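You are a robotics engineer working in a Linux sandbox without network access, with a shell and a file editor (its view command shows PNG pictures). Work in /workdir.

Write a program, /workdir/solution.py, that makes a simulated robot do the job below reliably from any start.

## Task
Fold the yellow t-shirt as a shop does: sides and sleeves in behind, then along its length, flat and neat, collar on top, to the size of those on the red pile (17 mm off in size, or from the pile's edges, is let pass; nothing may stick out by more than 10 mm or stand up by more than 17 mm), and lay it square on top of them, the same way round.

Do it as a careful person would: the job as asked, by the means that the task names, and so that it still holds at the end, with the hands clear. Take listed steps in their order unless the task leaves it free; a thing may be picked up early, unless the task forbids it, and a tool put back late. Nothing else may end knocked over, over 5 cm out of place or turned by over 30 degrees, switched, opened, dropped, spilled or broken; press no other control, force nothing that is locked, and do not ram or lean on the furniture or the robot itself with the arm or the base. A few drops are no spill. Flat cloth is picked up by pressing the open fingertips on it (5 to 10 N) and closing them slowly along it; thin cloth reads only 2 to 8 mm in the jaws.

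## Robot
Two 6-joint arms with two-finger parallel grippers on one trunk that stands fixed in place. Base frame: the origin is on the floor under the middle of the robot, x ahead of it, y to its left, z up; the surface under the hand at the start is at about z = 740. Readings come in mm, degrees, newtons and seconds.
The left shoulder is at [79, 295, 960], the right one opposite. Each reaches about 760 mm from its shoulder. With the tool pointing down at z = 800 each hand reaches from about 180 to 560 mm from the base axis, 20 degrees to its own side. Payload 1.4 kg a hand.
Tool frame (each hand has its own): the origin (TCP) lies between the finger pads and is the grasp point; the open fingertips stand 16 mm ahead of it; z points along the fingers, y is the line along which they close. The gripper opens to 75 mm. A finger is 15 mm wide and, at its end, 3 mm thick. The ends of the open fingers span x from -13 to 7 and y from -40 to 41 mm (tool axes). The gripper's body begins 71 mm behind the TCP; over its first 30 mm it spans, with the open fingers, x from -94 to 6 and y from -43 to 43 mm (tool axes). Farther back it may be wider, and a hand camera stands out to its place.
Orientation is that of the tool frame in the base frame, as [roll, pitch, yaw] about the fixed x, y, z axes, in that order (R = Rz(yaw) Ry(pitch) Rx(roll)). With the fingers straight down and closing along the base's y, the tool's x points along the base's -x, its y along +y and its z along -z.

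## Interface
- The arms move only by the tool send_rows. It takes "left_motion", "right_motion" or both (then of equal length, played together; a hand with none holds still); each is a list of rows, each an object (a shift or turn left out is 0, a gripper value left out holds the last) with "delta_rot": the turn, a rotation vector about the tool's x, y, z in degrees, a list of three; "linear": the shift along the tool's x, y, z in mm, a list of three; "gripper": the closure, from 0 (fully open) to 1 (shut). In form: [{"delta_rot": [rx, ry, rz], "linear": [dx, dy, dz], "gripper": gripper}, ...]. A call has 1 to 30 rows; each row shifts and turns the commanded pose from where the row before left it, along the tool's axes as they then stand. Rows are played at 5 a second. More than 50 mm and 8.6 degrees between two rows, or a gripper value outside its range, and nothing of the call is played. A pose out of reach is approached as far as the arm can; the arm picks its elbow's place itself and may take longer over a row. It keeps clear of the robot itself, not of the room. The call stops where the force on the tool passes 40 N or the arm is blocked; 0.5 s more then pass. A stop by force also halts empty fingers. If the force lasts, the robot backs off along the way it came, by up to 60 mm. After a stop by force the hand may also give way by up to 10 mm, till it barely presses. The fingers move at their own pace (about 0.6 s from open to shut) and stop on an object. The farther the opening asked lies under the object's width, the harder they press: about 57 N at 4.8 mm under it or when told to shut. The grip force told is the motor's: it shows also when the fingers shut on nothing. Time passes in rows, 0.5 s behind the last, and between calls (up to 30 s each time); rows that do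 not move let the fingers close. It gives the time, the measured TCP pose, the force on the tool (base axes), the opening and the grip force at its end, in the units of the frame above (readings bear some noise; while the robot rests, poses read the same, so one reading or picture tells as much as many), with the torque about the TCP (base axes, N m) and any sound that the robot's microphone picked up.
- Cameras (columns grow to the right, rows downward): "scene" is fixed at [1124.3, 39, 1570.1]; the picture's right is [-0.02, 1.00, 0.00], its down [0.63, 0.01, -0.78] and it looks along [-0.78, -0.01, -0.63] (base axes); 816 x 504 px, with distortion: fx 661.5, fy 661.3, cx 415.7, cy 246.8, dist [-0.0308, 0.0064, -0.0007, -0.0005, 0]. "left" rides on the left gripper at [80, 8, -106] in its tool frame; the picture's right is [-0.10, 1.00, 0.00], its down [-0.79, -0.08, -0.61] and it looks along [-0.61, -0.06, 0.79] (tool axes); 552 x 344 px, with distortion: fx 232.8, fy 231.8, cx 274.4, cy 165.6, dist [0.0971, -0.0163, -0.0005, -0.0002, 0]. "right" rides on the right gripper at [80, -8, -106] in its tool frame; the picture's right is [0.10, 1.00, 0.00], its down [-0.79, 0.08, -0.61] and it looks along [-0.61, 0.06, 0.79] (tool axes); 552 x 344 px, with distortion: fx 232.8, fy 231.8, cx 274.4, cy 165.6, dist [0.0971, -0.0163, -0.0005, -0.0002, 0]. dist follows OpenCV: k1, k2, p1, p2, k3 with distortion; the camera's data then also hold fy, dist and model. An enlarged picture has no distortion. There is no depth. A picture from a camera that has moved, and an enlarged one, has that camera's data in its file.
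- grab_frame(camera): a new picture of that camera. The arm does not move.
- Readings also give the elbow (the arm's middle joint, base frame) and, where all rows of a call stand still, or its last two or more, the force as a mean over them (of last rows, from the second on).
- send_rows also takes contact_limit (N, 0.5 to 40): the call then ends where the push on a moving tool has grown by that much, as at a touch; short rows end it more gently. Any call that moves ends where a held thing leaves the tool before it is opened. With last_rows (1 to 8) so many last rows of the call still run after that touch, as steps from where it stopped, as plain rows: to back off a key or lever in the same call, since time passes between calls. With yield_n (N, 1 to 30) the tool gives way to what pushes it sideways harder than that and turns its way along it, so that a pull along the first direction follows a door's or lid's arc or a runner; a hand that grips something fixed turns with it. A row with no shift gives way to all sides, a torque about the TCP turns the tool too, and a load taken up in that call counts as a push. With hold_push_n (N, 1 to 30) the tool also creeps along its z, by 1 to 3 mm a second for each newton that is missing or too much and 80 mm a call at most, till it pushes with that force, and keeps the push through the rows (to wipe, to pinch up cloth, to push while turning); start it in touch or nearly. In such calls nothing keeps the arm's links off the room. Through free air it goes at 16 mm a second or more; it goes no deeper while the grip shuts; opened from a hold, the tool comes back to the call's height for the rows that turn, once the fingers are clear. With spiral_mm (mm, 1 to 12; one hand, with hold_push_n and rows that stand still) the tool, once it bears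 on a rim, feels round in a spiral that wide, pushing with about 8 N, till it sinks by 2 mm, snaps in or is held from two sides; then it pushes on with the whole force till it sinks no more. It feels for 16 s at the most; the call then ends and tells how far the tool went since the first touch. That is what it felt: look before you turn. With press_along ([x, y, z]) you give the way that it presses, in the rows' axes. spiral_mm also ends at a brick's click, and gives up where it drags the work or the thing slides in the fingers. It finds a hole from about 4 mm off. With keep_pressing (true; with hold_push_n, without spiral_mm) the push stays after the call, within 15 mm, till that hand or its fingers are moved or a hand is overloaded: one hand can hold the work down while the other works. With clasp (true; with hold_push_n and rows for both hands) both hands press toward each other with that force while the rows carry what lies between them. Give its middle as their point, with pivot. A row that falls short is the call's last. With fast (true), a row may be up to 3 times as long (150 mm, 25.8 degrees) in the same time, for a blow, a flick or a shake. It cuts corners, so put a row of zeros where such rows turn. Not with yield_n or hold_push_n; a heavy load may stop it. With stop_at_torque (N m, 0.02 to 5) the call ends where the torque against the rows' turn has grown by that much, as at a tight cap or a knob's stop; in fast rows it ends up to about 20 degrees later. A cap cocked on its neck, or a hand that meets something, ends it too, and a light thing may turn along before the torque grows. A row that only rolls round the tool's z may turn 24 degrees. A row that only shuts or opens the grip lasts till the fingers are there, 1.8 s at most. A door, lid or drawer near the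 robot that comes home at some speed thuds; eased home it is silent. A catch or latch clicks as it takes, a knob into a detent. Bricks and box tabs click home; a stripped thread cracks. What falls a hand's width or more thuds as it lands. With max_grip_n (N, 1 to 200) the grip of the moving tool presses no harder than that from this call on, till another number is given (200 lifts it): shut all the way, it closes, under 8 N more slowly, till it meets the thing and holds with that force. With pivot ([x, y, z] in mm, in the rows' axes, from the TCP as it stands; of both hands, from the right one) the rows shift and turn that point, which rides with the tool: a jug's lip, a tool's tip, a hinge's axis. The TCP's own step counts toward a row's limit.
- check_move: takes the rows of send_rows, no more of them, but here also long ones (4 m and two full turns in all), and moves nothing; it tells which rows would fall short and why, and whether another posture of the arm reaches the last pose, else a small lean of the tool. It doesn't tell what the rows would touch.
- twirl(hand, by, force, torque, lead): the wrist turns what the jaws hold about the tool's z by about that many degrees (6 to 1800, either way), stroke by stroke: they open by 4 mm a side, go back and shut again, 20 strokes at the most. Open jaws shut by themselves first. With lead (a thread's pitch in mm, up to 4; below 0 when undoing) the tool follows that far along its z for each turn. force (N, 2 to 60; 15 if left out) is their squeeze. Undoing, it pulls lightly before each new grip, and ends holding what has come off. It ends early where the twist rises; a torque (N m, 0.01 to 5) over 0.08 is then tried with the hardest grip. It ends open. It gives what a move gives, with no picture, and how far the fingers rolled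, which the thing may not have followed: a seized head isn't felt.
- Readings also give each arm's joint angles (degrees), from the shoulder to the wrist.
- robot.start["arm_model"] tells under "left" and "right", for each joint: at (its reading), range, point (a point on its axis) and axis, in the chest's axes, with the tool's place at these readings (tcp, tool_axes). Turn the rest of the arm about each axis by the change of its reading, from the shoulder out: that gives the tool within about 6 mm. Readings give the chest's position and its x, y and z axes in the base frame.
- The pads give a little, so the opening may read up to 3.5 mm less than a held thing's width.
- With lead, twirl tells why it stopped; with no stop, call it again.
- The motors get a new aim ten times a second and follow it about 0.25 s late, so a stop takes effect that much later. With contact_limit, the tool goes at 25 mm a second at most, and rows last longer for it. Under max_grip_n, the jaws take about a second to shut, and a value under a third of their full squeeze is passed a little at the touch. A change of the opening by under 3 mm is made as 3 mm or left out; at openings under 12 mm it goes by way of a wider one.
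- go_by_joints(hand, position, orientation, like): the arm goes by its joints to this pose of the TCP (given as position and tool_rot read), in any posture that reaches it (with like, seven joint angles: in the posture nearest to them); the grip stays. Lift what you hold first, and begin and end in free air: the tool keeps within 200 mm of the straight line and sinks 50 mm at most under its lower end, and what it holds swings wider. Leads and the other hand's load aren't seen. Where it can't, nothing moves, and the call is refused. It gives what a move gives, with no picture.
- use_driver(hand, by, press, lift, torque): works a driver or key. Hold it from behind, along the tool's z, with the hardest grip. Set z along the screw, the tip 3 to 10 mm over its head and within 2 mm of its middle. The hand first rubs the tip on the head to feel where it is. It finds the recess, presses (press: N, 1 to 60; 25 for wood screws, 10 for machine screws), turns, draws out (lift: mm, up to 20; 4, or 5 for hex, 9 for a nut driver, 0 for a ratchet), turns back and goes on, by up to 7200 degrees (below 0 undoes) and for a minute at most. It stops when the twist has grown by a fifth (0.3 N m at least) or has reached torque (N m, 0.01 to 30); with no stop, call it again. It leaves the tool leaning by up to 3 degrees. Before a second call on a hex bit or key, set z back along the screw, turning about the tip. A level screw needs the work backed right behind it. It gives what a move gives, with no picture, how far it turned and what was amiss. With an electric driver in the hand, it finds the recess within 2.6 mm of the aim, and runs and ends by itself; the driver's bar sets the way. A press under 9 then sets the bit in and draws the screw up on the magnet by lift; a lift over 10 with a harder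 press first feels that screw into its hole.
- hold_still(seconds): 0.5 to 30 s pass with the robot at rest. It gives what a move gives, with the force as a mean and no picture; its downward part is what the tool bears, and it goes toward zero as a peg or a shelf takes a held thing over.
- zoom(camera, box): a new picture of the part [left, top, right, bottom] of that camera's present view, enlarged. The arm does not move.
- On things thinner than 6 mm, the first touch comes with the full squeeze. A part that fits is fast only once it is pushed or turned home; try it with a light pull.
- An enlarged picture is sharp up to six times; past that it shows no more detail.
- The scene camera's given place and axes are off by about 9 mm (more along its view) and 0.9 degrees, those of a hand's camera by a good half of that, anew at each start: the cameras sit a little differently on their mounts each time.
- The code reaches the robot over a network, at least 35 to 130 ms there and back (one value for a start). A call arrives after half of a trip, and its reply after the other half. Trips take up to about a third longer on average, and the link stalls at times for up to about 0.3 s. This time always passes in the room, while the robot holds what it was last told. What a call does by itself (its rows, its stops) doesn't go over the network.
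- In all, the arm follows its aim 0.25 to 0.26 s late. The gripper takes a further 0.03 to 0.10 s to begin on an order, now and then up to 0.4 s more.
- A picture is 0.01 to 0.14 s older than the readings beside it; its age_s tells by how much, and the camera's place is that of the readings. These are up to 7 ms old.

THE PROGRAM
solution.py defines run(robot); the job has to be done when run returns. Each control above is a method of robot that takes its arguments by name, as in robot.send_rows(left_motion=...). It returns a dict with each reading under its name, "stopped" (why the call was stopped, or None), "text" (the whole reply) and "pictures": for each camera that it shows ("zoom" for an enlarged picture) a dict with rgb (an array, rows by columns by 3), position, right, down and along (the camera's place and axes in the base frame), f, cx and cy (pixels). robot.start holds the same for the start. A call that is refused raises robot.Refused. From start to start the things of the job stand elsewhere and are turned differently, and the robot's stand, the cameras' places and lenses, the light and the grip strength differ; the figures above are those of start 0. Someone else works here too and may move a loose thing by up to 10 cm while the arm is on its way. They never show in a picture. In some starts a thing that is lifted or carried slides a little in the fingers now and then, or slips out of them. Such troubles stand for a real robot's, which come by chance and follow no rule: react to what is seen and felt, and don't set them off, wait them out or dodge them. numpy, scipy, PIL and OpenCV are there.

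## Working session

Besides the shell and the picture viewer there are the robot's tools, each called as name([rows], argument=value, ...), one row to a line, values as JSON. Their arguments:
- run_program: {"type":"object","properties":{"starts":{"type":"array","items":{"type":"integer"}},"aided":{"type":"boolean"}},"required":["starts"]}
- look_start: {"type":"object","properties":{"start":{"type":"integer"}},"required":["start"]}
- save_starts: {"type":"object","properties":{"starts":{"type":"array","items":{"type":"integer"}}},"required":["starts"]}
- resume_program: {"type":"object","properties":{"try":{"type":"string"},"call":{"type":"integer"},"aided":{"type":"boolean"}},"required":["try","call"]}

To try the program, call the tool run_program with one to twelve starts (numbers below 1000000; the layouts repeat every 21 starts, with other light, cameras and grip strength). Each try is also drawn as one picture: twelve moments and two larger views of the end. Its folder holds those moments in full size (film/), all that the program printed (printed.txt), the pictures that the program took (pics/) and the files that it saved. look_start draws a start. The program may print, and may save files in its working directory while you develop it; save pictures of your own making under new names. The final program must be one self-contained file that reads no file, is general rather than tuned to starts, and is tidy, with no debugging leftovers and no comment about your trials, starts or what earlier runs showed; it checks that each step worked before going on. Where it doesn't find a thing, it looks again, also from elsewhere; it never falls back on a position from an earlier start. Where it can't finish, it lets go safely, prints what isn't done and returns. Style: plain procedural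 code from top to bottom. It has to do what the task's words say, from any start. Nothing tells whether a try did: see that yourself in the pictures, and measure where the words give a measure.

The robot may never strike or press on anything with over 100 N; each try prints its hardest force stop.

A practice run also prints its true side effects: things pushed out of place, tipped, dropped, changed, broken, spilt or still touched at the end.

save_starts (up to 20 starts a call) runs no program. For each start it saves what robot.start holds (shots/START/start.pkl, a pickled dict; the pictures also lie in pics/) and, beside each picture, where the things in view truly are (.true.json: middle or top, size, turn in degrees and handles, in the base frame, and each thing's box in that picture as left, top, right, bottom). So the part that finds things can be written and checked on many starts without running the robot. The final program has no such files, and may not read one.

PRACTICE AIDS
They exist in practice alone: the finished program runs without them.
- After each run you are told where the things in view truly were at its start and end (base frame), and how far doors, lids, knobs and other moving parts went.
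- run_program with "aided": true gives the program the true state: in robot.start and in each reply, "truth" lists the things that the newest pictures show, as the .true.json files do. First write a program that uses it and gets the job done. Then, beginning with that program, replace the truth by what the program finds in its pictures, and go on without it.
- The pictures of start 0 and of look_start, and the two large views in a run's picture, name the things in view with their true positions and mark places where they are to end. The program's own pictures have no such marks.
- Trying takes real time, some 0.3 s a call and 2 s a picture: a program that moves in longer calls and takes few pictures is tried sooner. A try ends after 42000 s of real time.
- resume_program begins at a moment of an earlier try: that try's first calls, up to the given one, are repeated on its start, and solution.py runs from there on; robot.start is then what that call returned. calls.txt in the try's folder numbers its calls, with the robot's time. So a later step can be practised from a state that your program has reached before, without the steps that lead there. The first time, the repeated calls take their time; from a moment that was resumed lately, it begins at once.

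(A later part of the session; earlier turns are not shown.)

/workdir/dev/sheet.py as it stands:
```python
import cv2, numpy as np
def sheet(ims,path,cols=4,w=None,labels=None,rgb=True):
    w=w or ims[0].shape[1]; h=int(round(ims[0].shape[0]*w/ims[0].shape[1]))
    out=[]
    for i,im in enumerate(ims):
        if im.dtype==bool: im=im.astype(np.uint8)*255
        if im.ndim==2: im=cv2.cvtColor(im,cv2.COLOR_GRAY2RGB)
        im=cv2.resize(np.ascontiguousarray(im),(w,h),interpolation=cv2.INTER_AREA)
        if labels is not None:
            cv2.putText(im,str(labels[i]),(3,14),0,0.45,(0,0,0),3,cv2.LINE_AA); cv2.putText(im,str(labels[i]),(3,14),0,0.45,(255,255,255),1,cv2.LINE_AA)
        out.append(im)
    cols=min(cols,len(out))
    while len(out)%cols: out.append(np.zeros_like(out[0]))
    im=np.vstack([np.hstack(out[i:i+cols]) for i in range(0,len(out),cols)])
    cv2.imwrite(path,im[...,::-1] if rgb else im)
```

View /workdir/view/c1.png

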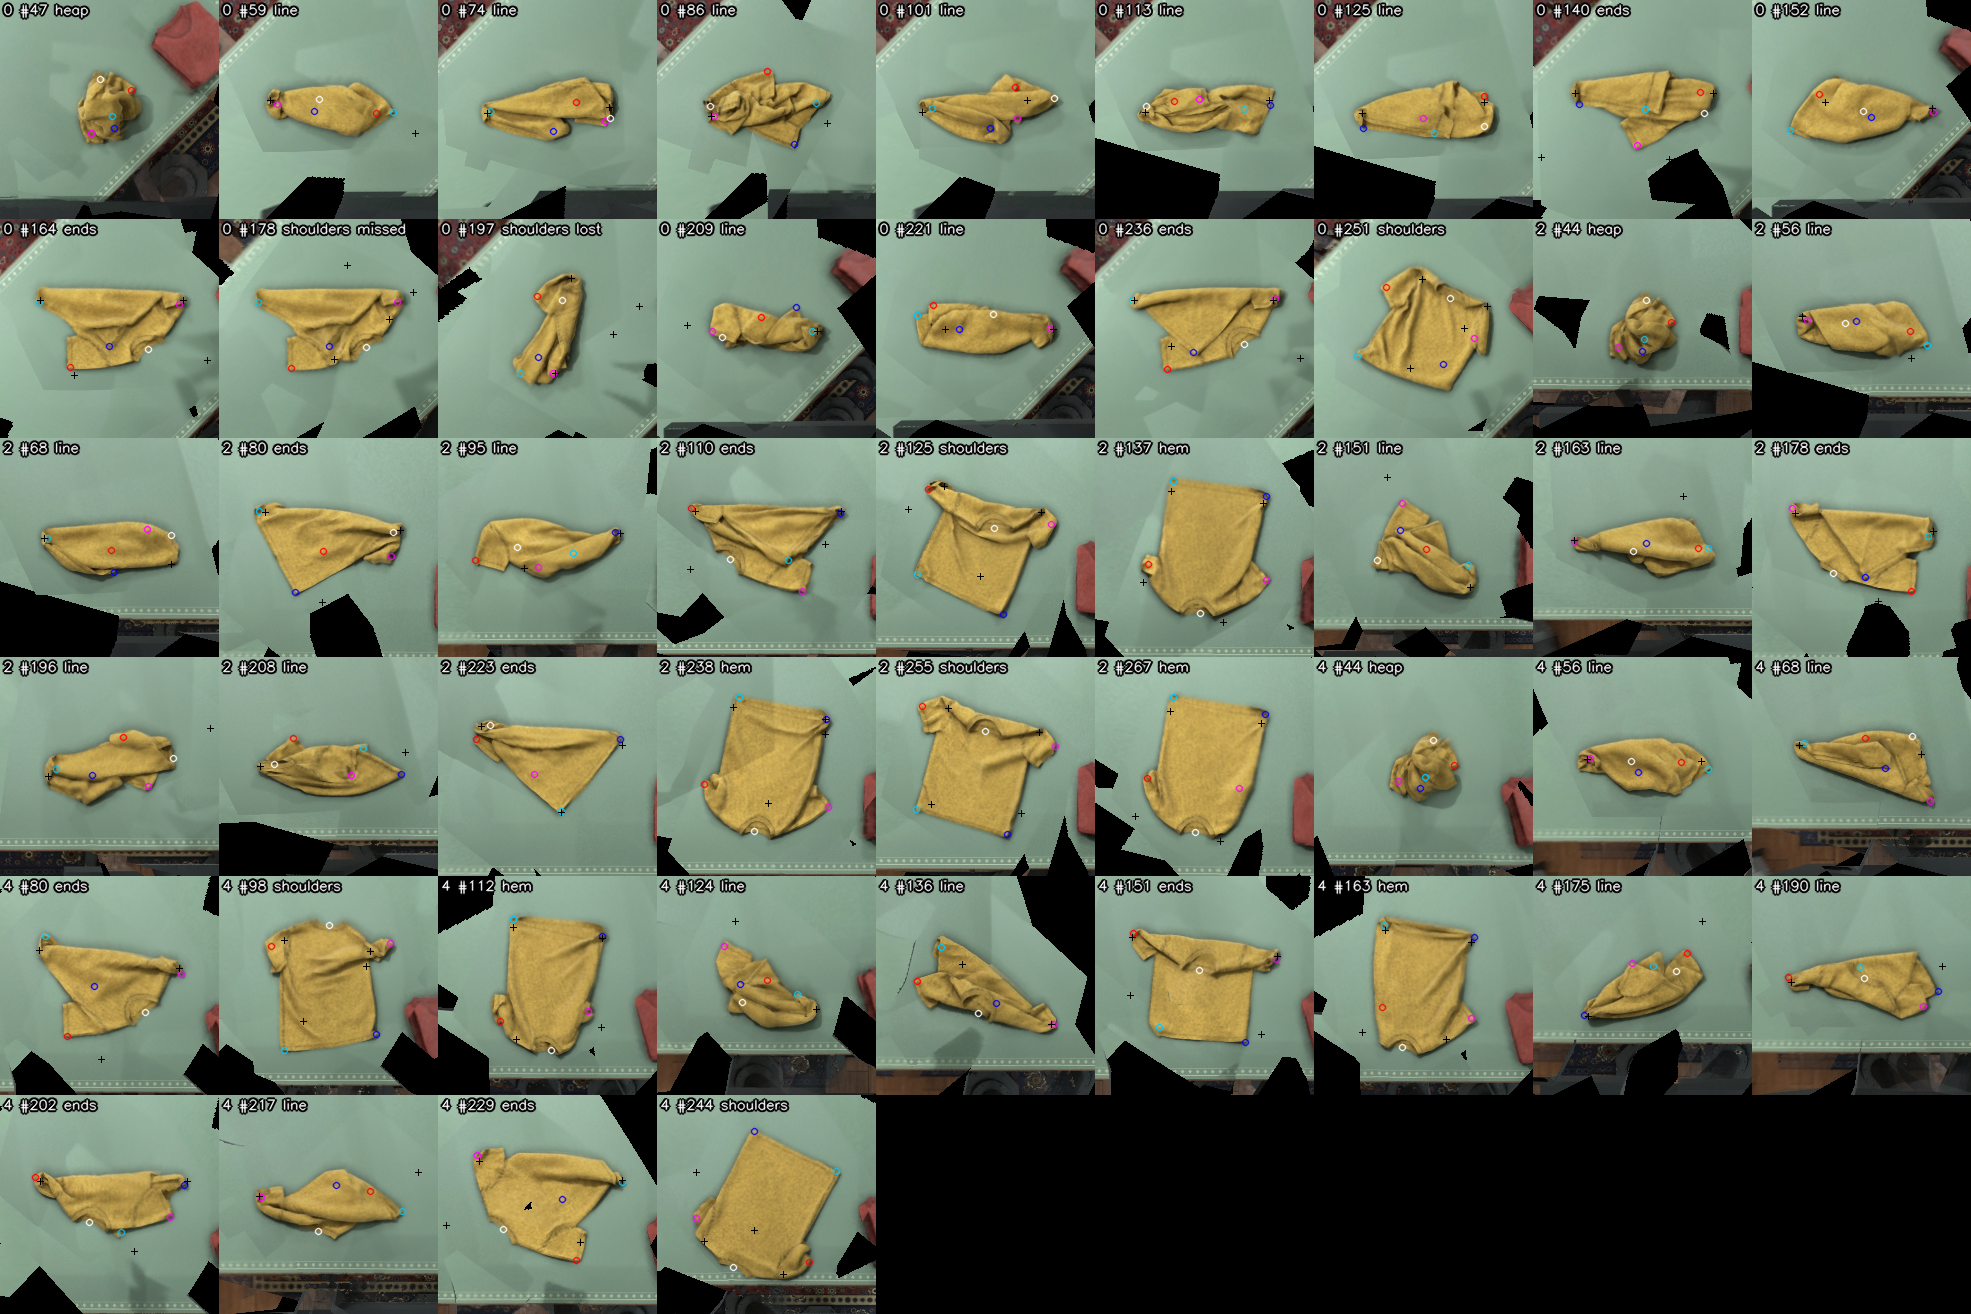

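View /workdir/view/c2.png

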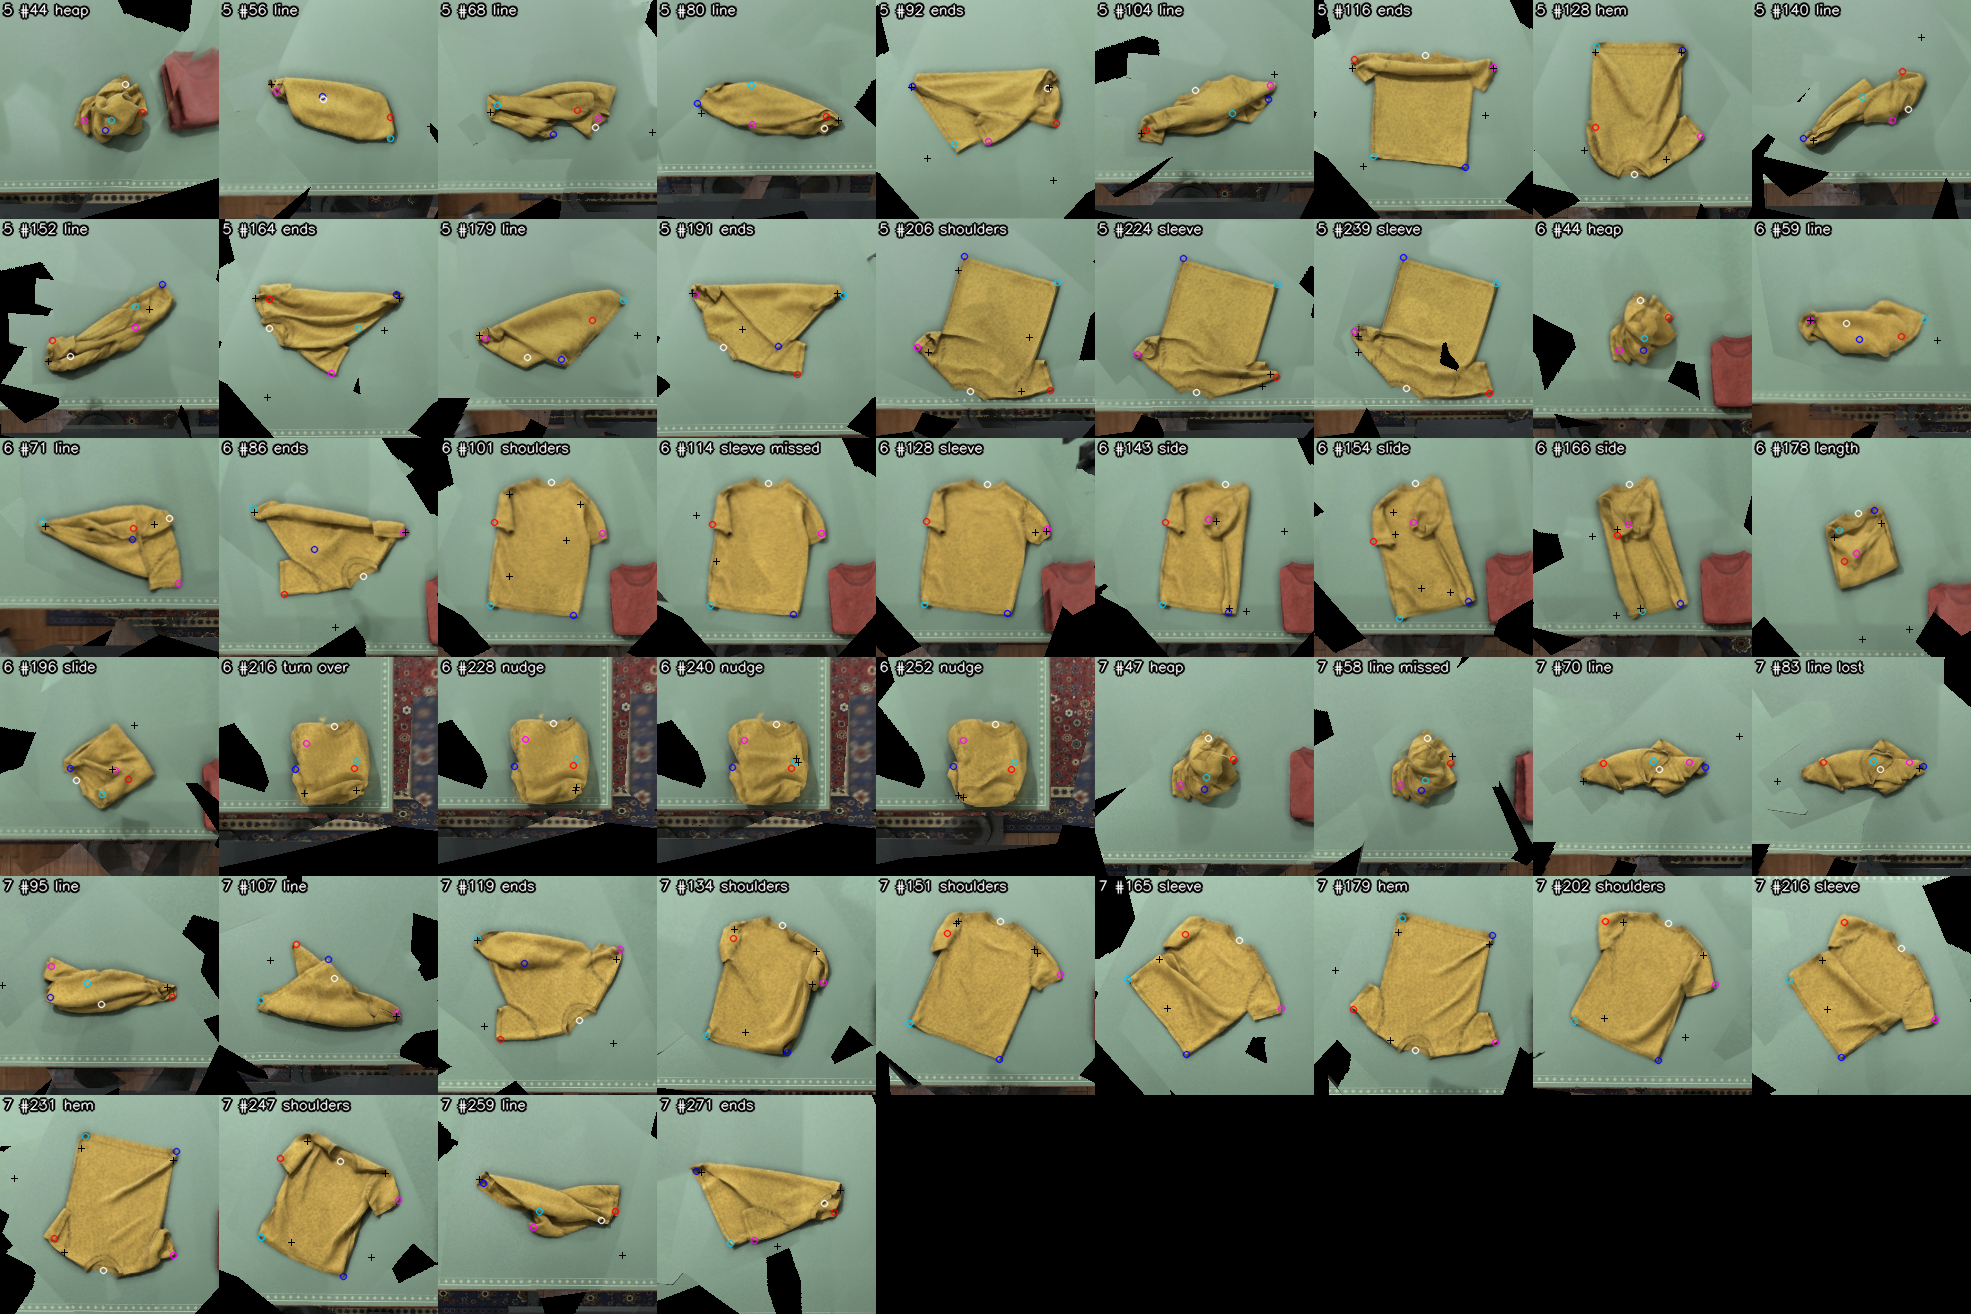

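View /workdir/view/c3.png

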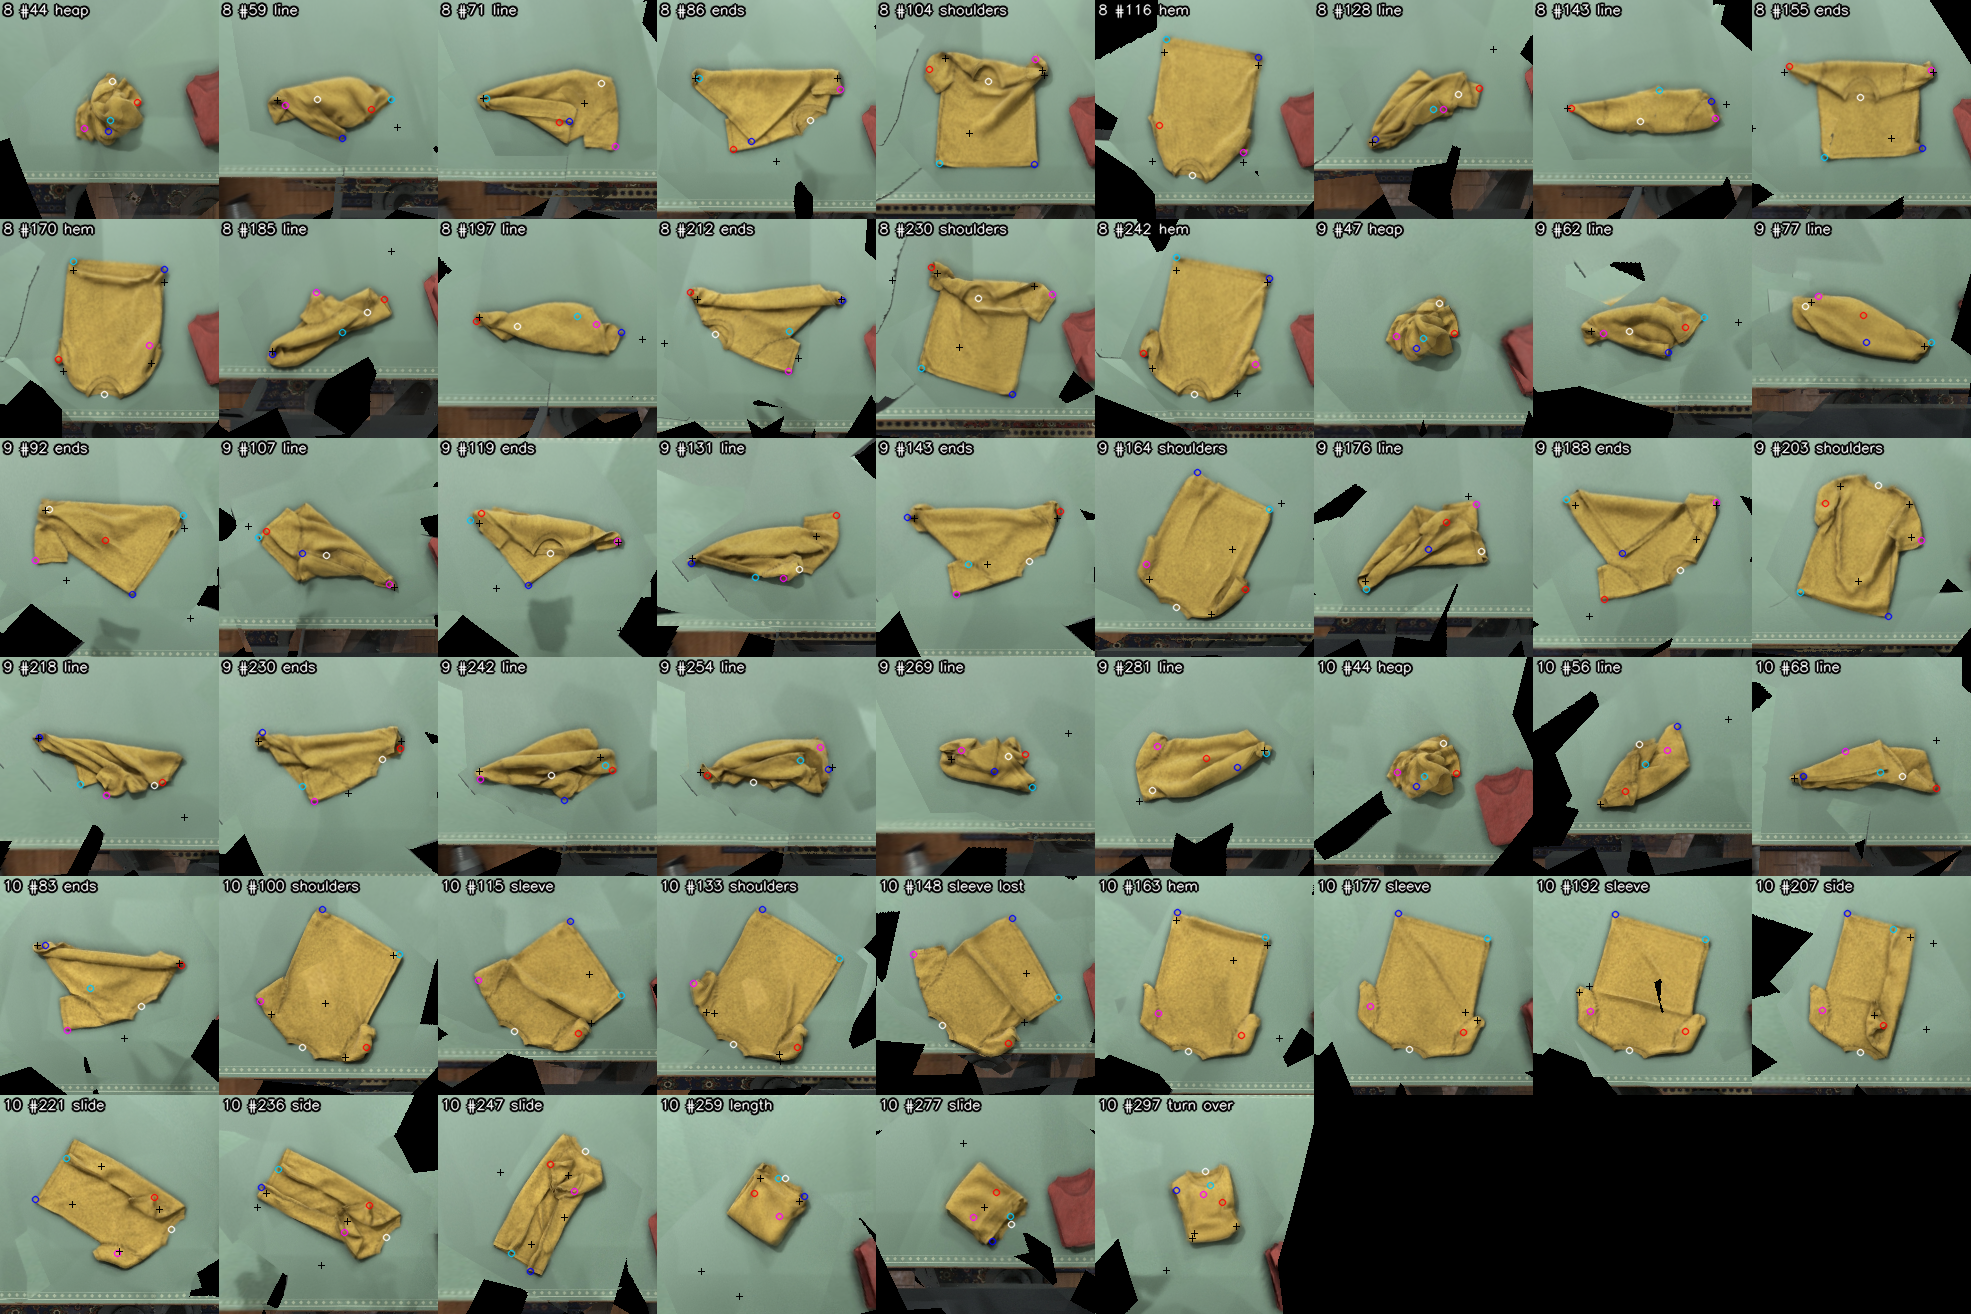

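View /workdir/view/c4.png

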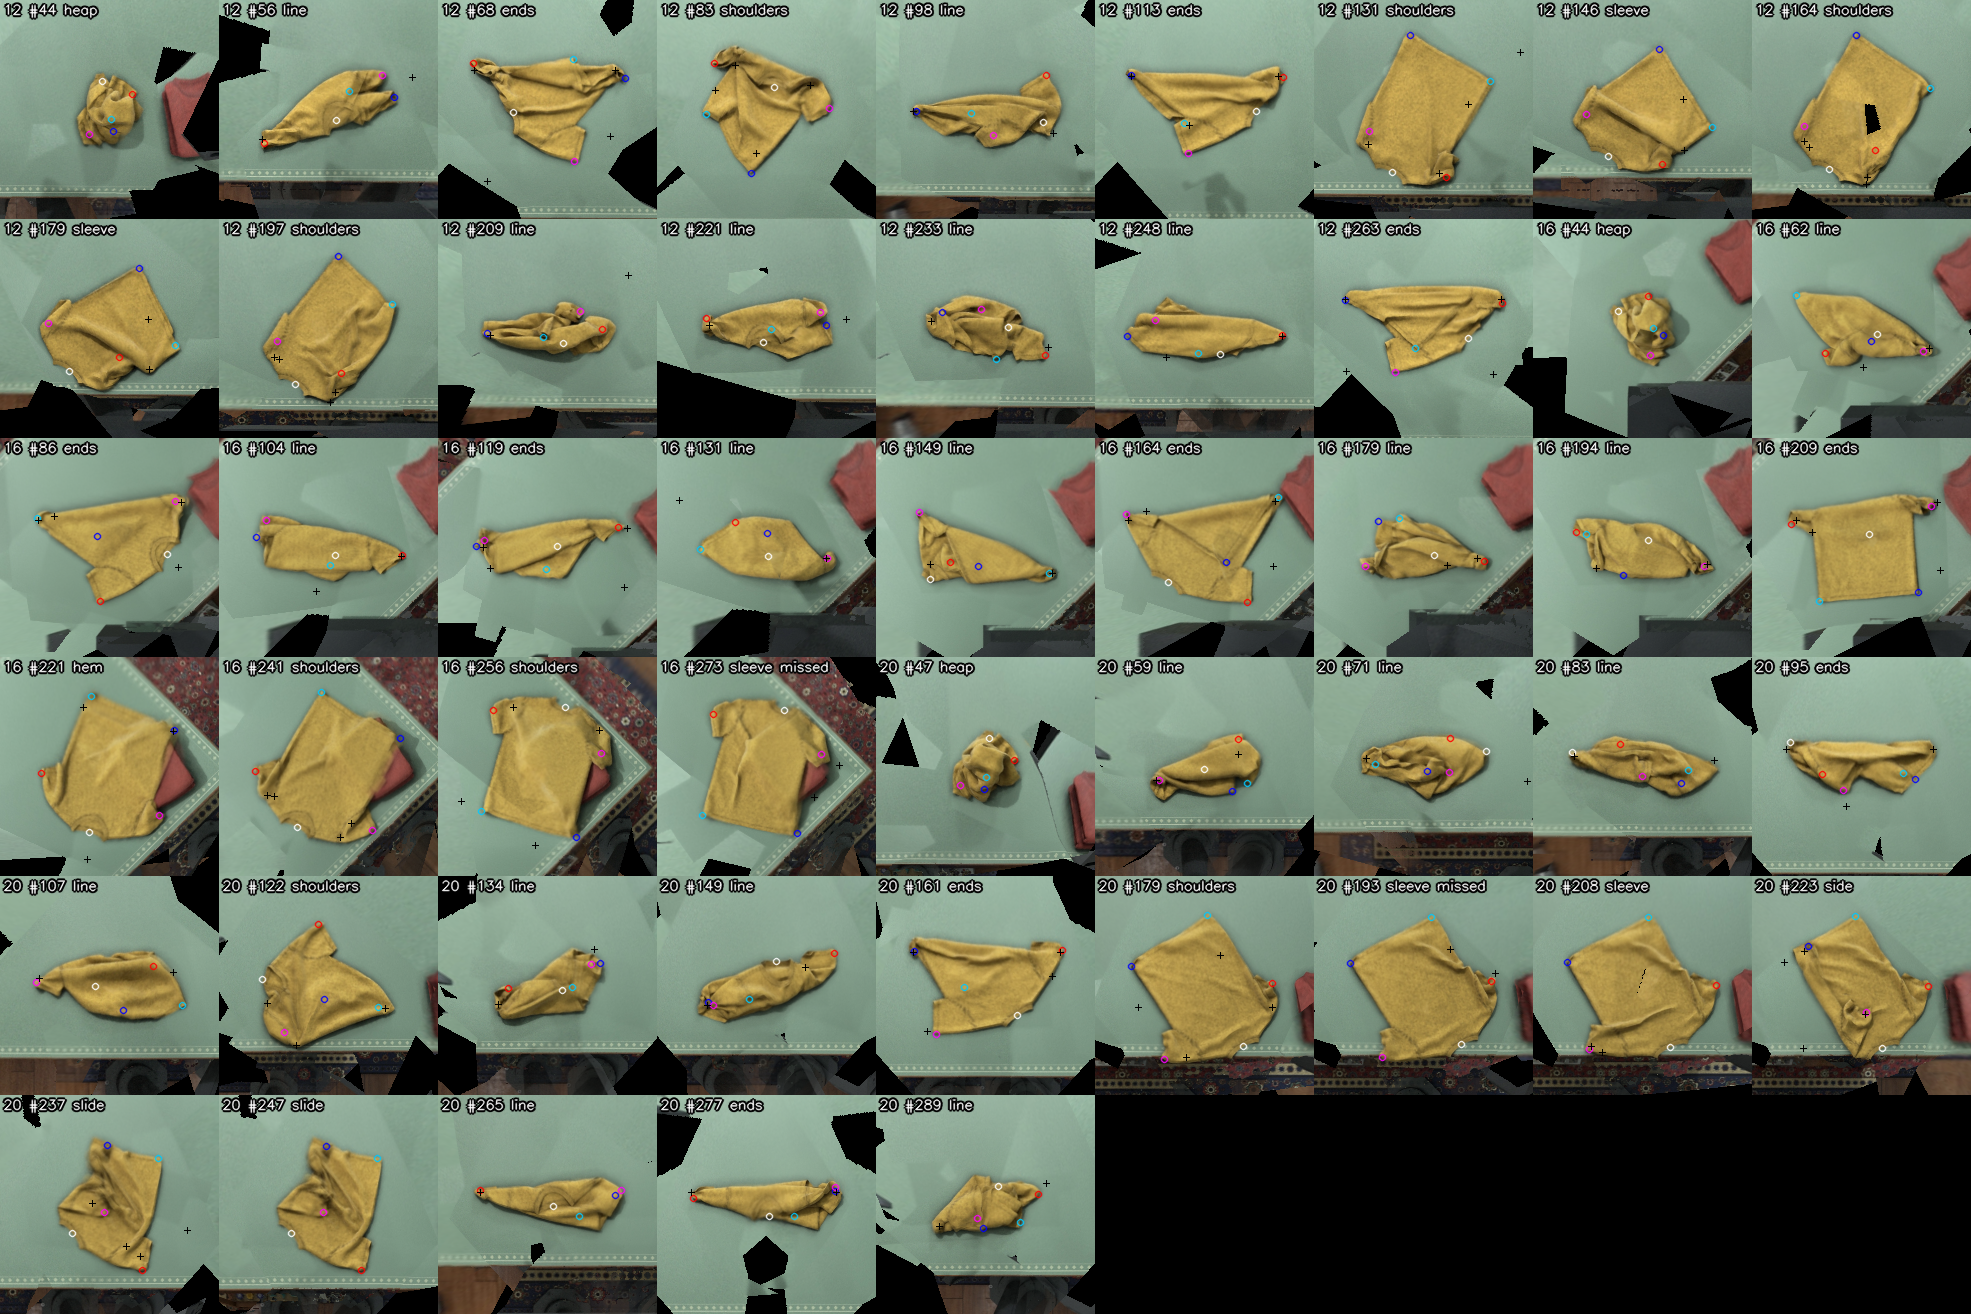

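```bash
cd /workdir/dev; cat rec.py dbg.py t_feas.py; sed -n 40,110p ../runs/016_start6/calls.txt | cut -c1-150; ls ../runs/016_start6
```

```text
"""Development wrapper: logs calls and keeps pictures with the readings beside them."""
import time, pickle, cv2, numpy as np, os
class Rec:
    def __init__(s,robot,verbose=True):
        s._r=robot; s.start=robot.start; s.Refused=robot.Refused; s.n=0; s.t0=time.time(); s.last=robot.start; s.verbose=verbose
        s.truth=robot.start.get('truth')
        s.part=0; s.f=open('log.pkl','wb'); s._keep('start',{},robot.start)
        print('wall start',time.strftime('%H:%M:%S'))
    def _keep(s,name,k,r):
        d={a:b for a,b in r.items() if a!='pictures'}
        d['pictures']={c:dict(p,rgb=cv2.imencode('.jpg',p['rgb'],[cv2.IMWRITE_JPEG_QUALITY,92,cv2.IMWRITE_JPEG_SAMPLING_FACTOR,cv2.IMWRITE_JPEG_SAMPLING_FACTOR_444])[1]) for c,p in r.get('pictures',{}).items()}
        if s.f.tell()>20e6: s.part+=1; s.f=open(f'log{s.part}.pkl','wb')
        pickle.dump((s.n,name,k,d),s.f); s.f.flush()
    def note(s,name,**k):
        pickle.dump((s.n,'note:'+name,k,{}),s.f); s.f.flush()
    def __getattr__(s,name):
        def call(**k):
            t=time.time(); s.n+=1
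            r=getattr(s._r,name)(**k)
            s._keep(name,k,r)
            if r.get('truth'): s.truth=r['truth']
            if 'time_s' in r:
                s.last=r
                if s.verbose:
                    ex=[f'{a}: {b}' for a,b in r.items() if 'reach' in a or 'sound' in a or 'heard' in a]
                    print(f"  #{s.n} {name} t={r['time_s']} real={time.time()-t:.0f}/{time.time()-s.t0:.0f}",*[f"{h[0].upper()} {r[h+'_position']} F{r[h+'_force']} w{r[h+'_gripper_width']}" for h in('left','right')],r['stopped'] or '',*ex,flush=True)
            return r
        return call
def load(path):
    out=[]
    for part in ['']+list(range(1,20)):
        if not os.path.exists(f'{path}/log{part}.pkl'): break
        with open(f'{path}/log{part}.pkl','rb') as f:
            while True:
                try: e=pickle.load(f)
                except Exception: break
                out.append(e)
    return out
def dec(p): return dict(p,rgb=cv2.imdecode(p['rgb'],1)) if p['rgb'].ndim<3 else p
"""Development helpers: top-down pictures and replay of logged runs."""
import sys; sys.path.insert(0,'/workdir/dev')
from lib import *
from rec import *
from sheet import sheet
np.set_printoptions(precision=1,suppress=True,linewidth=220)
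def top_grid(centre,size,res):
    g=np.mgrid[size/2:-size/2:-res,size/2:-size/2:-res]
    return np.moveaxis(g,0,-1)+centre
def top_px(p,centre,size,res): return np.round(((size/2-(np.asarray(p)[...,:2]-centre))/res)[...,::-1]).astype(np.int32)
def top_view(bot,views,centre,size=800,res=1.5,z=None):
    P=at_height(top_grid(centre,size,res),z or bot.table_z+4).astype('f4'); acc=0; W=1e-12
    for v in views:
        C,A=camera_pose(bot,v); d=P-C
        ok=np.ones(v.rgb.shape[:2],'u1')
        if v.camera in HANDS and 'dist' in v.lens: ok[gripper_mask(v.camera)]=0
        ok=np.pad(ok[1:-1,1:-1],1); known=cv2.morphologyEx(v.masks.max(2),cv2.MORPH_CLOSE,disk(4))>0
        w=np.minimum(cv2.distanceTransform(ok*known,cv2.DIST_L2,3)/10,1)**3+1e-6*ok
        w=seen_at(bot,v,w.astype('f4'),P)*(-d[...,2]/length(d))**16
        im=v.rgb.astype('f4')*np.exp([bot.casts[v.camera][0],0,bot.casts[v.camera][1]]).astype('f4')
        g=v.masks[...,0]>0
        if g.sum()>500: im*=160/np.median(im[...,1][g])
        acc=acc+seen_at(bot,v,im,P)*w[...,None]; W=W+w
    return np.clip(acc/W[...,None],0,255).astype('u1')
def things(robot,name): return [t for t in robot.truth if name in t['name']]
class Replay:
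    """Answers calls from a log, in order."""
    Refused=RuntimeError
    def __init__(s,run):
        s.L=[e for e in load('/workdir/runs/'+run) if not e[1].startswith('note')]; s.i=0; s.start=s._get()
    def _get(s):
        d=dict(s.L[s.i][3]); s.i+=1; d['pictures']={c:dec(p) for c,p in d['pictures'].items()}
        if d.get('truth'): s.truth=d['truth']
        return d
    def note(s,*a,**k): pass
    def __getattr__(s,name):
        def call(**k):
            assert s.L[s.i][1]==name,(s.i,s.L[s.i][1],name)
            return s._get()
        return call
def slim(bot):
    return {k:v for k,v in vars(bot).items() if k in('errors','arms','scene_errors','table','table_z','pile','mounts','casts','fingertips')}|{'lenses':{h:{k:v for k,v in l.items() if k!='rgb'} for h,l in bot.lenses.items()}}
def pack(views): return [{k:(cv2.imencode('.png',x,[cv2.IMWRITE_PNG_COMPRESSION,1])[1] if k=='rgb' else x) for k,x in vars(v).items() if k!='masks'} for v in views]
def unpack(k):
    bot=SimpleNamespace(**k['bot']); views=[]
    for d in k['views']:
        v=SimpleNamespace(**d); v.rgb=cv2.imdecode(v.rgb,1); v.masks=colour_masks(v.rgb,bot.casts[v.camera]); views.append(v)
    return bot,views
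def notes(run,name): return [(e[0],e[2]) for e in load('/workdir/runs/'+run) if e[1]=='note:'+name]
def start_no():
    import os; return int(os.getcwd().split('start')[-1].split('_')[0])
def keep(robot,bot,name,shirt,**k):
    robot.note('look',what=name,bot=slim(bot),views=[{a:b for a,b in vars(v).items() if a not in('masks','rgb')} for v in shirt.views],outline=shirt.outline,truth=robot.truth,**k)
    y=things(robot,'yellow')
    print('LOOK',name,'area',len(shirt.points)*4,y[0] if y else None,flush=True)
def looks(run):
    """(name,bot,views,note) for each kept look; pictures are matched by camera place."""
    L=load('/workdir/runs/'+run); pics={}; out=[]
    for n,name,k,d in L:
        for c,p in d.get('pictures',{}).items(): pics[c,tuple(np.array(p['position'],float))]=p
        if name=='note:look':
            bot=SimpleNamespace(**k['bot']); views=[]
            for x in k['views']:
                v=SimpleNamespace(**x); v.rgb=dec(pics.get((v.camera,tuple(v.told[0]))))['rgb']; v.masks=colour_masks(v.rgb,bot.casts[v.camera]); views.append(v)
            out.append((k['what'],bot,views,dict(k,n=n)))
    return out
def resumed(robot,run,what):
    """The bot as it was kept in an earlier run, with a known aim."""
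    k=[e[2] for e in load('/workdir/runs/'+run) if e[1]=='note:look' and (e[2]['what']==what or e[0]==what)][-1]
    bot=SimpleNamespace(**k['bot'],robot=robot,reply=robot.start,views=[None]*50,aim_lost=set(HANDS),lookouts={h:lookouts(h) for h in HANDS})
    if 'left_position' not in bot.reply: bot.reply=robot.hold_still(seconds=0.5)
    bot.aim={h:read_joints(bot.reply,h) for h in HANDS}; regain_aim(bot)
    return bot,k
def variant():
    import os
    for i in range(100):
        try: os.mkdir(f'/tmp/variant/{i}'); return i
        except FileExistsError: pass
def guarded(f):
    def run(robot):
        import traceback
        try: f(Rec(robot))
        except Exception: traceback.print_exc(file=sys.stdout)
        print('cpu',time.process_time(),time.strftime('%H:%M:%S')); print(' '*3000)
    return run
def close_up(bot,hand,tag=''):
    bot.robot.grab_frame(camera=hand)
def peek(bot,point,half=110,camera='scene',tag=''):
    """A zoomed picture round a point."""
    v=SimpleNamespace(camera=camera,nudge=np.zeros(3))
    if camera=='scene':
        if not hasattr(bot,'scene_pic'): bot.scene_pic=bot.robot.grab_frame(camera='scene')['pictures']['scene']
        v.told=told_pose(bot.scene_pic); lens=bot.scene_pic; W,H=816,504
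    else:
        v.q=read_joints(bot.reply,camera); v.torques=weight_torques(AS_TOLD[camera],v.q); lens=bot.lenses[camera]; W,H=552,344
    C,A=camera_pose(bot,v); p=np.r_[point[:2],point[2] if len(point)>2 else bot.table_z+15]
    c=pixels_of(lens,(p-C)@A); r=lens['f']*half/length(p-C)*np.array([1,H/W]); c=np.clip(c,r,[W,H]-r)
    try: bot.robot.zoom(camera=camera,box=np.clip(np.r_[c-r,c+r],0,[W,H,W,H]).astype(int).tolist()); bot.robot.note('peek',tag=tag)
    except Exception as e: print('peek',e)
def look(bot,name,near,height=3,**k):
    s=find_shirt(bot,near,height); keep(bot.robot,bot,name,s,**k); return s
from dbg import *
import pickle
lay=pickle.load(open('/workdir/dev/layouts.pkl','rb'))
def fake(s):
    t=lay[s]['red'][0] if lay[s]['red'] else dict(centre=[720,-101],yaw=-45)
    return SimpleNamespace(arms=AS_TOLD,table=lay[s]['table'],table_z=740.,fold_back=True,pile=SimpleNamespace(pose=np.r_[t['centre'][:2],t['yaw']+90.],size=np.array([220.,184]),top=782.))
def blob(tips):
    p=np.zeros(MAP_SHAPE,'u1'); cv2.fillPoly(p,[np.round((np.array(tips)-MAP_ORIGIN)/CELL)[:,::-1].astype(np.int32)],1); return shape_of(p>0)
def show(n,m): print(f' {n}:',None if m is None else f'{getattr(m,"lay","")} c{getattr(m,"cost",0):.1f} s{m.strain:.1f}',end=';')
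if __name__=='__main__':
  for s in map(int,sys.argv[1:]):
    bot=fake(s); t=time.time(); print(s,end=' ')
    m=plan_draw_out(bot,(np.array(lay[s]['yellow'][:2],float),0.)); show('draw',m)
    if not m: print(); continue
    o=to_table(m.lay,[[15,0],[-200,90],[-480,0],[-200,-90]]); m=plan_by_ends(bot,blob(o),o[[0,2]]); show('ends',m)
    if not m: print(); continue
    o=to_table(m.lay,np.array([[0,255],[0,-255],[-300,-125]])*[1,m.side])
    for face in (True,False):
      for bot.fold_back in (True,False):
        h=plan_by_side(bot,blob(o),o[[2,1]],1,face); show(f'\n     side up={face} back={bot.fold_back}',h)
        if h and face==(h.side==1):
            pose=h.pose; print(' pose',pose,end='')
            for sg in ([h.side] if h.folds else [1,-1]):
                show('sl',plan_pull(bot,[(to_table(pose,CUFF_GRIP*[1,sg]),pose[2]+90)],[to_table(pose,[-143,-17*sg])]))
            show('len',plan_pull(bot,[(to_table(pose,[-416,0]),pose[2])],[to_table(pose,[-40,0])]))
            show('len2',plan_pull(bot,[(to_table(pose,[-416,y]),pose[2]) for y in(68,-68)],[to_table(pose,[-40,y]) for y in (68,-68)]))
            show('carry',plan_onto_pile(bot,np.r_[to_table(pose,[-222,0]),pose[2]],True,np.r_[to_table(bot.pile.pose,[-110,0]),bot.pile.pose[2]]))
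    print('  t',round(time.time()-t),flush=True)
40 33.9 s grab_frame
41 34.2 s grab_frame
42 38.4 s send_rows
43 38.5 s grab_frame
44 38.7 s grab_frame
45 43.1 s send_rows
46 45.8 s send_rows
47 51.0 s send_rows
48 51.1 s zoom
49 53.4 s send_rows
50 55.8 s send_rows
51 56.0 s grab_frame
52 56.1 s grab_frame
53 56.4 s grab_frame
54 60.5 s send_rows
55 60.7 s grab_frame
56 60.9 s grab_frame
57 64.4 s send_rows
58 64.5 s grab_frame
59 64.7 s grab_frame
60 68.4 s send_rows
61 71.3 s send_rows
62 76.5 s send_rows
63 76.6 s zoom
64 78.9 s send_rows
65 81.5 s send_rows
66 81.6 s grab_frame
67 81.8 s grab_frame
68 82.0 s grab_frame
69 86.5 s send_rows
70 86.6 s grab_frame
71 86.7 s grab_frame
72 91.6 s send_rows
73 94.5 s send_rows
74 98.5 s send_rows
75 98.7 s zoom
76 101.0 s send_rows
77 104.3 s send_rows
78 104.5 s grab_frame
79 104.6 s grab_frame
80 104.8 s grab_frame
81 108.8 s send_rows
82 109.0 s grab_frame
83 109.1 s grab_frame
84 113.4 s send_rows
85 113.6 s grab_frame
86 113.8 s grab_frame
87 116.0 s send_rows
88 116.1 s grab_frame
89 116.2 s zoom
90 121.1 s send_rows
91 123.9 s send_rows
92 129.6 s send_rows
93 129.8 s zoom
94 132.0 s send_rows
95 133.7 s send_rows
96 133.8 s grab_frame
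97 134.0 s grab_frame
98 134.3 s grab_frame
99 138.7 s send_rows
100 138.8 s grab_frame
101 139.0 s grab_frame
102 139.7 s grab_frame
103 139.8 s zoom
104 143.2 s send_rows
105 145.8 s send_rows
106 146.0 s zoom
107 147.9 s send_rows
108 151.2 s send_rows
109 151.3 s grab_frame
110 151.5 s grab_frame
calls.txt
film
film.png
log.pkl
pics
printed.txt
solution.py
```

```bash
cd /workdir/runs; for s in 6 10 20 7; do echo == $s; grep -a -E "^LOOK" 016_start$s/printed.txt | cut -c1-140; done; ls | tr '\n' ' '
```

```text
== 6
LOOK #44 after heap t=3min area 31536 views 5 {'centre': [535.0, 56.0, 772.0], 'top_z': 857.0}
LOOK #59 after line t=13min area 47788 views 7 {'centre': [489.0, 386.0, 758.0], 'top_z': 797.0}
LOOK #71 after line t=20min area 72184 views 5 {'centre': [477.0, 299.0, 752.0], 'top_z': 782.0}
LOOK #86 after ends t=26min area 90152 views 7 {'centre': [626.0, 149.0, 749.0], 'top_z': 780.0}
LOOK #101 after shoulders t=32min area 127440 views 5 {'centre': [581.0, 46.0, 745.0], 'top_z': 767.0}
LOOK #114 after sleeve missed t=35min area 128016 views 5 {'centre': [578.0, 47.0, 745.0], 'top_z': 768.0}
LOOK #128 after sleeve t=39min area 130724 views 5 {'centre': [574.0, 39.0, 745.0], 'top_z': 768.0}
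LOOK #143 after side t=44min area 101200 views 5 {'centre': [576.0, 64.0, 747.0], 'top_z': 773.0}
LOOK #154 after slide t=47min area 101184 views 5 {'centre': [544.0, 38.0, 747.0], 'top_z': 774.0}
LOOK #166 after side t=52min area 83080 views 5 {'centre': [545.0, 28.0, 748.0], 'top_z': 781.0}
LOOK #178 after length t=57min area 42640 views 5 {'centre': [615.0, 46.0, 754.0], 'top_z': 787.0}
LOOK #196 after slide t=65min area 42792 views 5 {'centre': [490.0, 121.0, 753.0], 'top_z': 786.0}
LOOK #216 after turn over t=76min area 51616 views 5 {'centre': [395.0, -263.0, 791.0], 'top_z': 829.0}
LOOK #228 after nudge t=83min area 51864 views 5 {'centre': [392.0, -265.0, 789.0], 'top_z': 826.0}
LOOK #240 after nudge t=89min area 52452 views 5 {'centre': [390.0, -268.0, 789.0], 'top_z': 826.0}
LOOK #252 after nudge t=99min area 52076 views 5 {'centre': [389.0, -265.0, 789.0], 'top_z': 823.0}
== 10
LOOK #44 after heap t=3min area 31388 views 5 {'centre': [513.0, -39.0, 772.0], 'top_z': 857.0}
LOOK #56 after line t=12min area 41196 views 5 {'centre': [400.0, 154.0, 758.0], 'top_z': 808.0}
LOOK #68 after line t=20min area 49272 views 5 {'centre': [449.0, 287.0, 754.0], 'top_z': 789.0}
LOOK #83 after ends t=27min area 78564 views 7 {'centre': [593.0, 150.0, 750.0], 'top_z': 778.0}
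LOOK #100 after shoulders t=34min area 136012 views 7 {'centre': [475.0, 152.0, 745.0], 'top_z': 772.0}
LOOK #115 after sleeve t=40min area 118404 views 5 {'centre': [423.0, 121.0, 747.0], 'top_z': 775.0}
LOOK #133 after shoulders t=46min area 138408 views 7 {'centre': [467.0, 151.0, 745.0], 'top_z': 776.0}
LOOK #148 after sleeve lost t=50min area 128368 views 5 {'centre': [407.0, 116.0, 746.0], 'top_z': 779.0}
LOOK #163 after hem t=56min area 137068 views 5 {'centre': [528.0, 135.0, 745.0], 'top_z': 765.0}
LOOK #177 after sleeve t=61min area 138444 views 5 {'centre': [504.0, 102.0, 744.0], 'top_z': 763.0}
LOOK #192 after sleeve t=65min area 138784 views 5 {'centre': [502.0, 127.0, 744.0], 'top_z': 763.0}
LOOK #207 after side t=70min area 104172 views 5 {'centre': [513.0, 150.0, 746.0], 'top_z': 776.0}
LOOK #221 after slide t=73min area 105672 views 7 {'centre': [525.0, 142.0, 746.0], 'top_z': 774.0}
LOOK #236 after side t=78min area 78168 views 7 {'centre': [540.0, 139.0, 748.0], 'top_z': 774.0}
LOOK #247 after slide t=83min area 73760 views 5 {'centre': [528.0, 117.0, 748.0], 'top_z': 772.0}
LOOK #259 after length t=89min area 37592 views 5 {'centre': [597.0, 75.0, 754.0], 'top_z': 785.0}
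LOOK #277 after slide t=94min area 38840 views 5 {'centre': [410.0, 7.0, 753.0], 'top_z': 780.0}
LOOK #297 after turn over t=104min area 39572 views 5 {'centre': [595.0, -24.0, 756.0], 'top_z': 786.0}
== 20
LOOK #47 after heap t=3min area 32024 views 5 {'centre': [606.0, -170.0, 773.0], 'top_z': 857.0}
LOOK #59 after line t=13min area 44096 views 5 {'centre': [503.0, 17.0, 761.0], 'top_z': 799.0}
LOOK #71 after line t=20min area 52916 views 5 {'centre': [528.0, 204.0, 757.0], 'top_z': 811.0}
LOOK #83 after line t=26min area 52008 views 5 {'centre': [540.0, 275.0, 758.0], 'top_z': 802.0}
LOOK #95 after ends t=32min area 58876 views 5 {'centre': [659.0, 23.0, 756.0], 'top_z': 799.0}
LOOK #107 after line t=38min area 71824 views 5 {'centre': [547.0, 241.0, 754.0], 'top_z': 794.0}
LOOK #122 after shoulders t=44min area 99152 views 5 {'centre': [480.0, -73.0, 751.0], 'top_z': 774.0}
LOOK #134 after line t=50min area 45820 views 5 {'centre': [507.0, 19.0, 756.0], 'top_z': 795.0}
LOOK #149 after line t=56min area 54896 views 7 {'centre': [515.0, 12.0, 754.0], 'top_z': 795.0}
LOOK #161 after ends t=63min area 101336 views 5 {'centre': [628.0, 22.0, 746.0], 'top_z': 771.0}
LOOK #179 after shoulders t=68min area 134168 views 7 {'centre': [497.0, -153.0, 745.0], 'top_z': 777.0}
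LOOK #193 after sleeve missed t=71min area 133924 views 5 {'centre': [497.0, -155.0, 745.0], 'top_z': 777.0}
LOOK #208 after sleeve t=75min area 137872 views 5 {'centre': [497.0, -146.0, 745.0], 'top_z': 767.0}
LOOK #223 after side t=80min area 110504 views 5 {'centre': [507.0, -161.0, 746.0], 'top_z': 776.0}
LOOK #237 after slide t=84min area 90400 views 7 {'centre': [583.0, -65.0, 749.0], 'top_z': 789.0}
LOOK #247 after slide t=85min area 89820 views 7 {'centre': [583.0, -65.0, 749.0], 'top_z': 789.0}
LOOK #265 after line t=92min area 47432 views 9 {'centre': [517.0, 167.0, 754.0], 'top_z': 785.0}
LOOK #277 after ends t=98min area 46408 views 5 {'centre': [675.0, -43.0, 754.0], 'top_z': 789.0}
LOOK #289 after line t=104min area 41384 views 5 {'centre': [522.0, 41.0, 759.0], 'top_z': 800.0}
== 7
LOOK #47 after heap t=3min area 31784 views 5 {'centre': [507.0, 12.0, 772.0], 'top_z': 857.0}
LOOK #58 after line missed t=10min area 31860 views 5 {'centre': [502.0, 21.0, 768.0], 'top_z': 844.0}
LOOK #70 after line t=18min area 40904 views 5 {'centre': [481.0, 282.0, 757.0], 'top_z': 790.0}
LOOK #83 after line lost t=21min area 40424 views 5 {'centre': [481.0, 280.0, 756.0], 'top_z': 788.0}
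LOOK #95 after line t=27min area 48520 views 5 {'centre': [452.0, 163.0, 757.0], 'top_z': 793.0}
LOOK #107 after line t=36min area 61772 views 5 {'centre': [423.0, 120.0, 753.0], 'top_z': 779.0}
LOOK #119 after ends t=41min area 113196 views 5 {'centre': [578.0, 130.0, 747.0], 'top_z': 776.0}
LOOK #134 after shoulders t=48min area 122344 views 5 {'centre': [548.0, 83.0, 747.0], 'top_z': 778.0}
LOOK #151 after shoulders t=54min area 139616 views 7 {'centre': [554.0, 92.0, 745.0], 'top_z': 767.0}
LOOK #165 after sleeve t=58min area 125828 views 5 {'centre': [617.0, 139.0, 746.0], 'top_z': 773.0}
LOOK #179 after hem t=65min area 147148 views 5 {'centre': [548.0, 64.0, 743.0], 'top_z': 764.0}
LOOK #202 after shoulders t=72min area 138080 views 9 {'centre': [558.0, 104.0, 745.0], 'top_z': 774.0}
LOOK #216 after sleeve t=76min area 127980 views 5 {'centre': [627.0, 156.0, 745.0], 'top_z': 771.0}
LOOK #231 after hem t=84min area 140232 views 5 {'centre': [539.0, 60.0, 745.0], 'top_z': 771.0}
LOOK #247 after shoulders t=92min area 121956 views 5 {'centre': [558.0, 103.0, 747.0], 'top_z': 786.0}
LOOK #259 after line t=98min area 53220 views 5 {'centre': [480.0, 278.0, 754.0], 'top_z': 783.0}
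LOOK #271 after ends t=103min area 83644 views 5 {'centre': [600.0, 115.0, 747.0], 'top_z': 775.0}
004_start0 005_start0 005_start2 005_start30 005_start33 006_start0 006_start1 006_start11 006_start13 006_start14 006_start16 006_start17 006_start19 006_start20 006_start3 006_start4 006_start5 007_start1 007_start10 007_start12 007_start15 007_start18 007_start2 007_start4 007_start5 007_start6 007_start7 007_start8 007_start9 008_start1 009_start1 010_start1 010_start10 010_start12 010_start15 010_start18 010_start2 010_start4 010_start5 010_start6 010_start7 010_start8 010_start9 011_start12 012_start12 013_start12 014_start12 015_start12 016_start0 016_start10 016_start12 016_start16 016_start2 016_start20 016_start4 016_start5 016_start6 016_start7 016_start8 016_start9 
```

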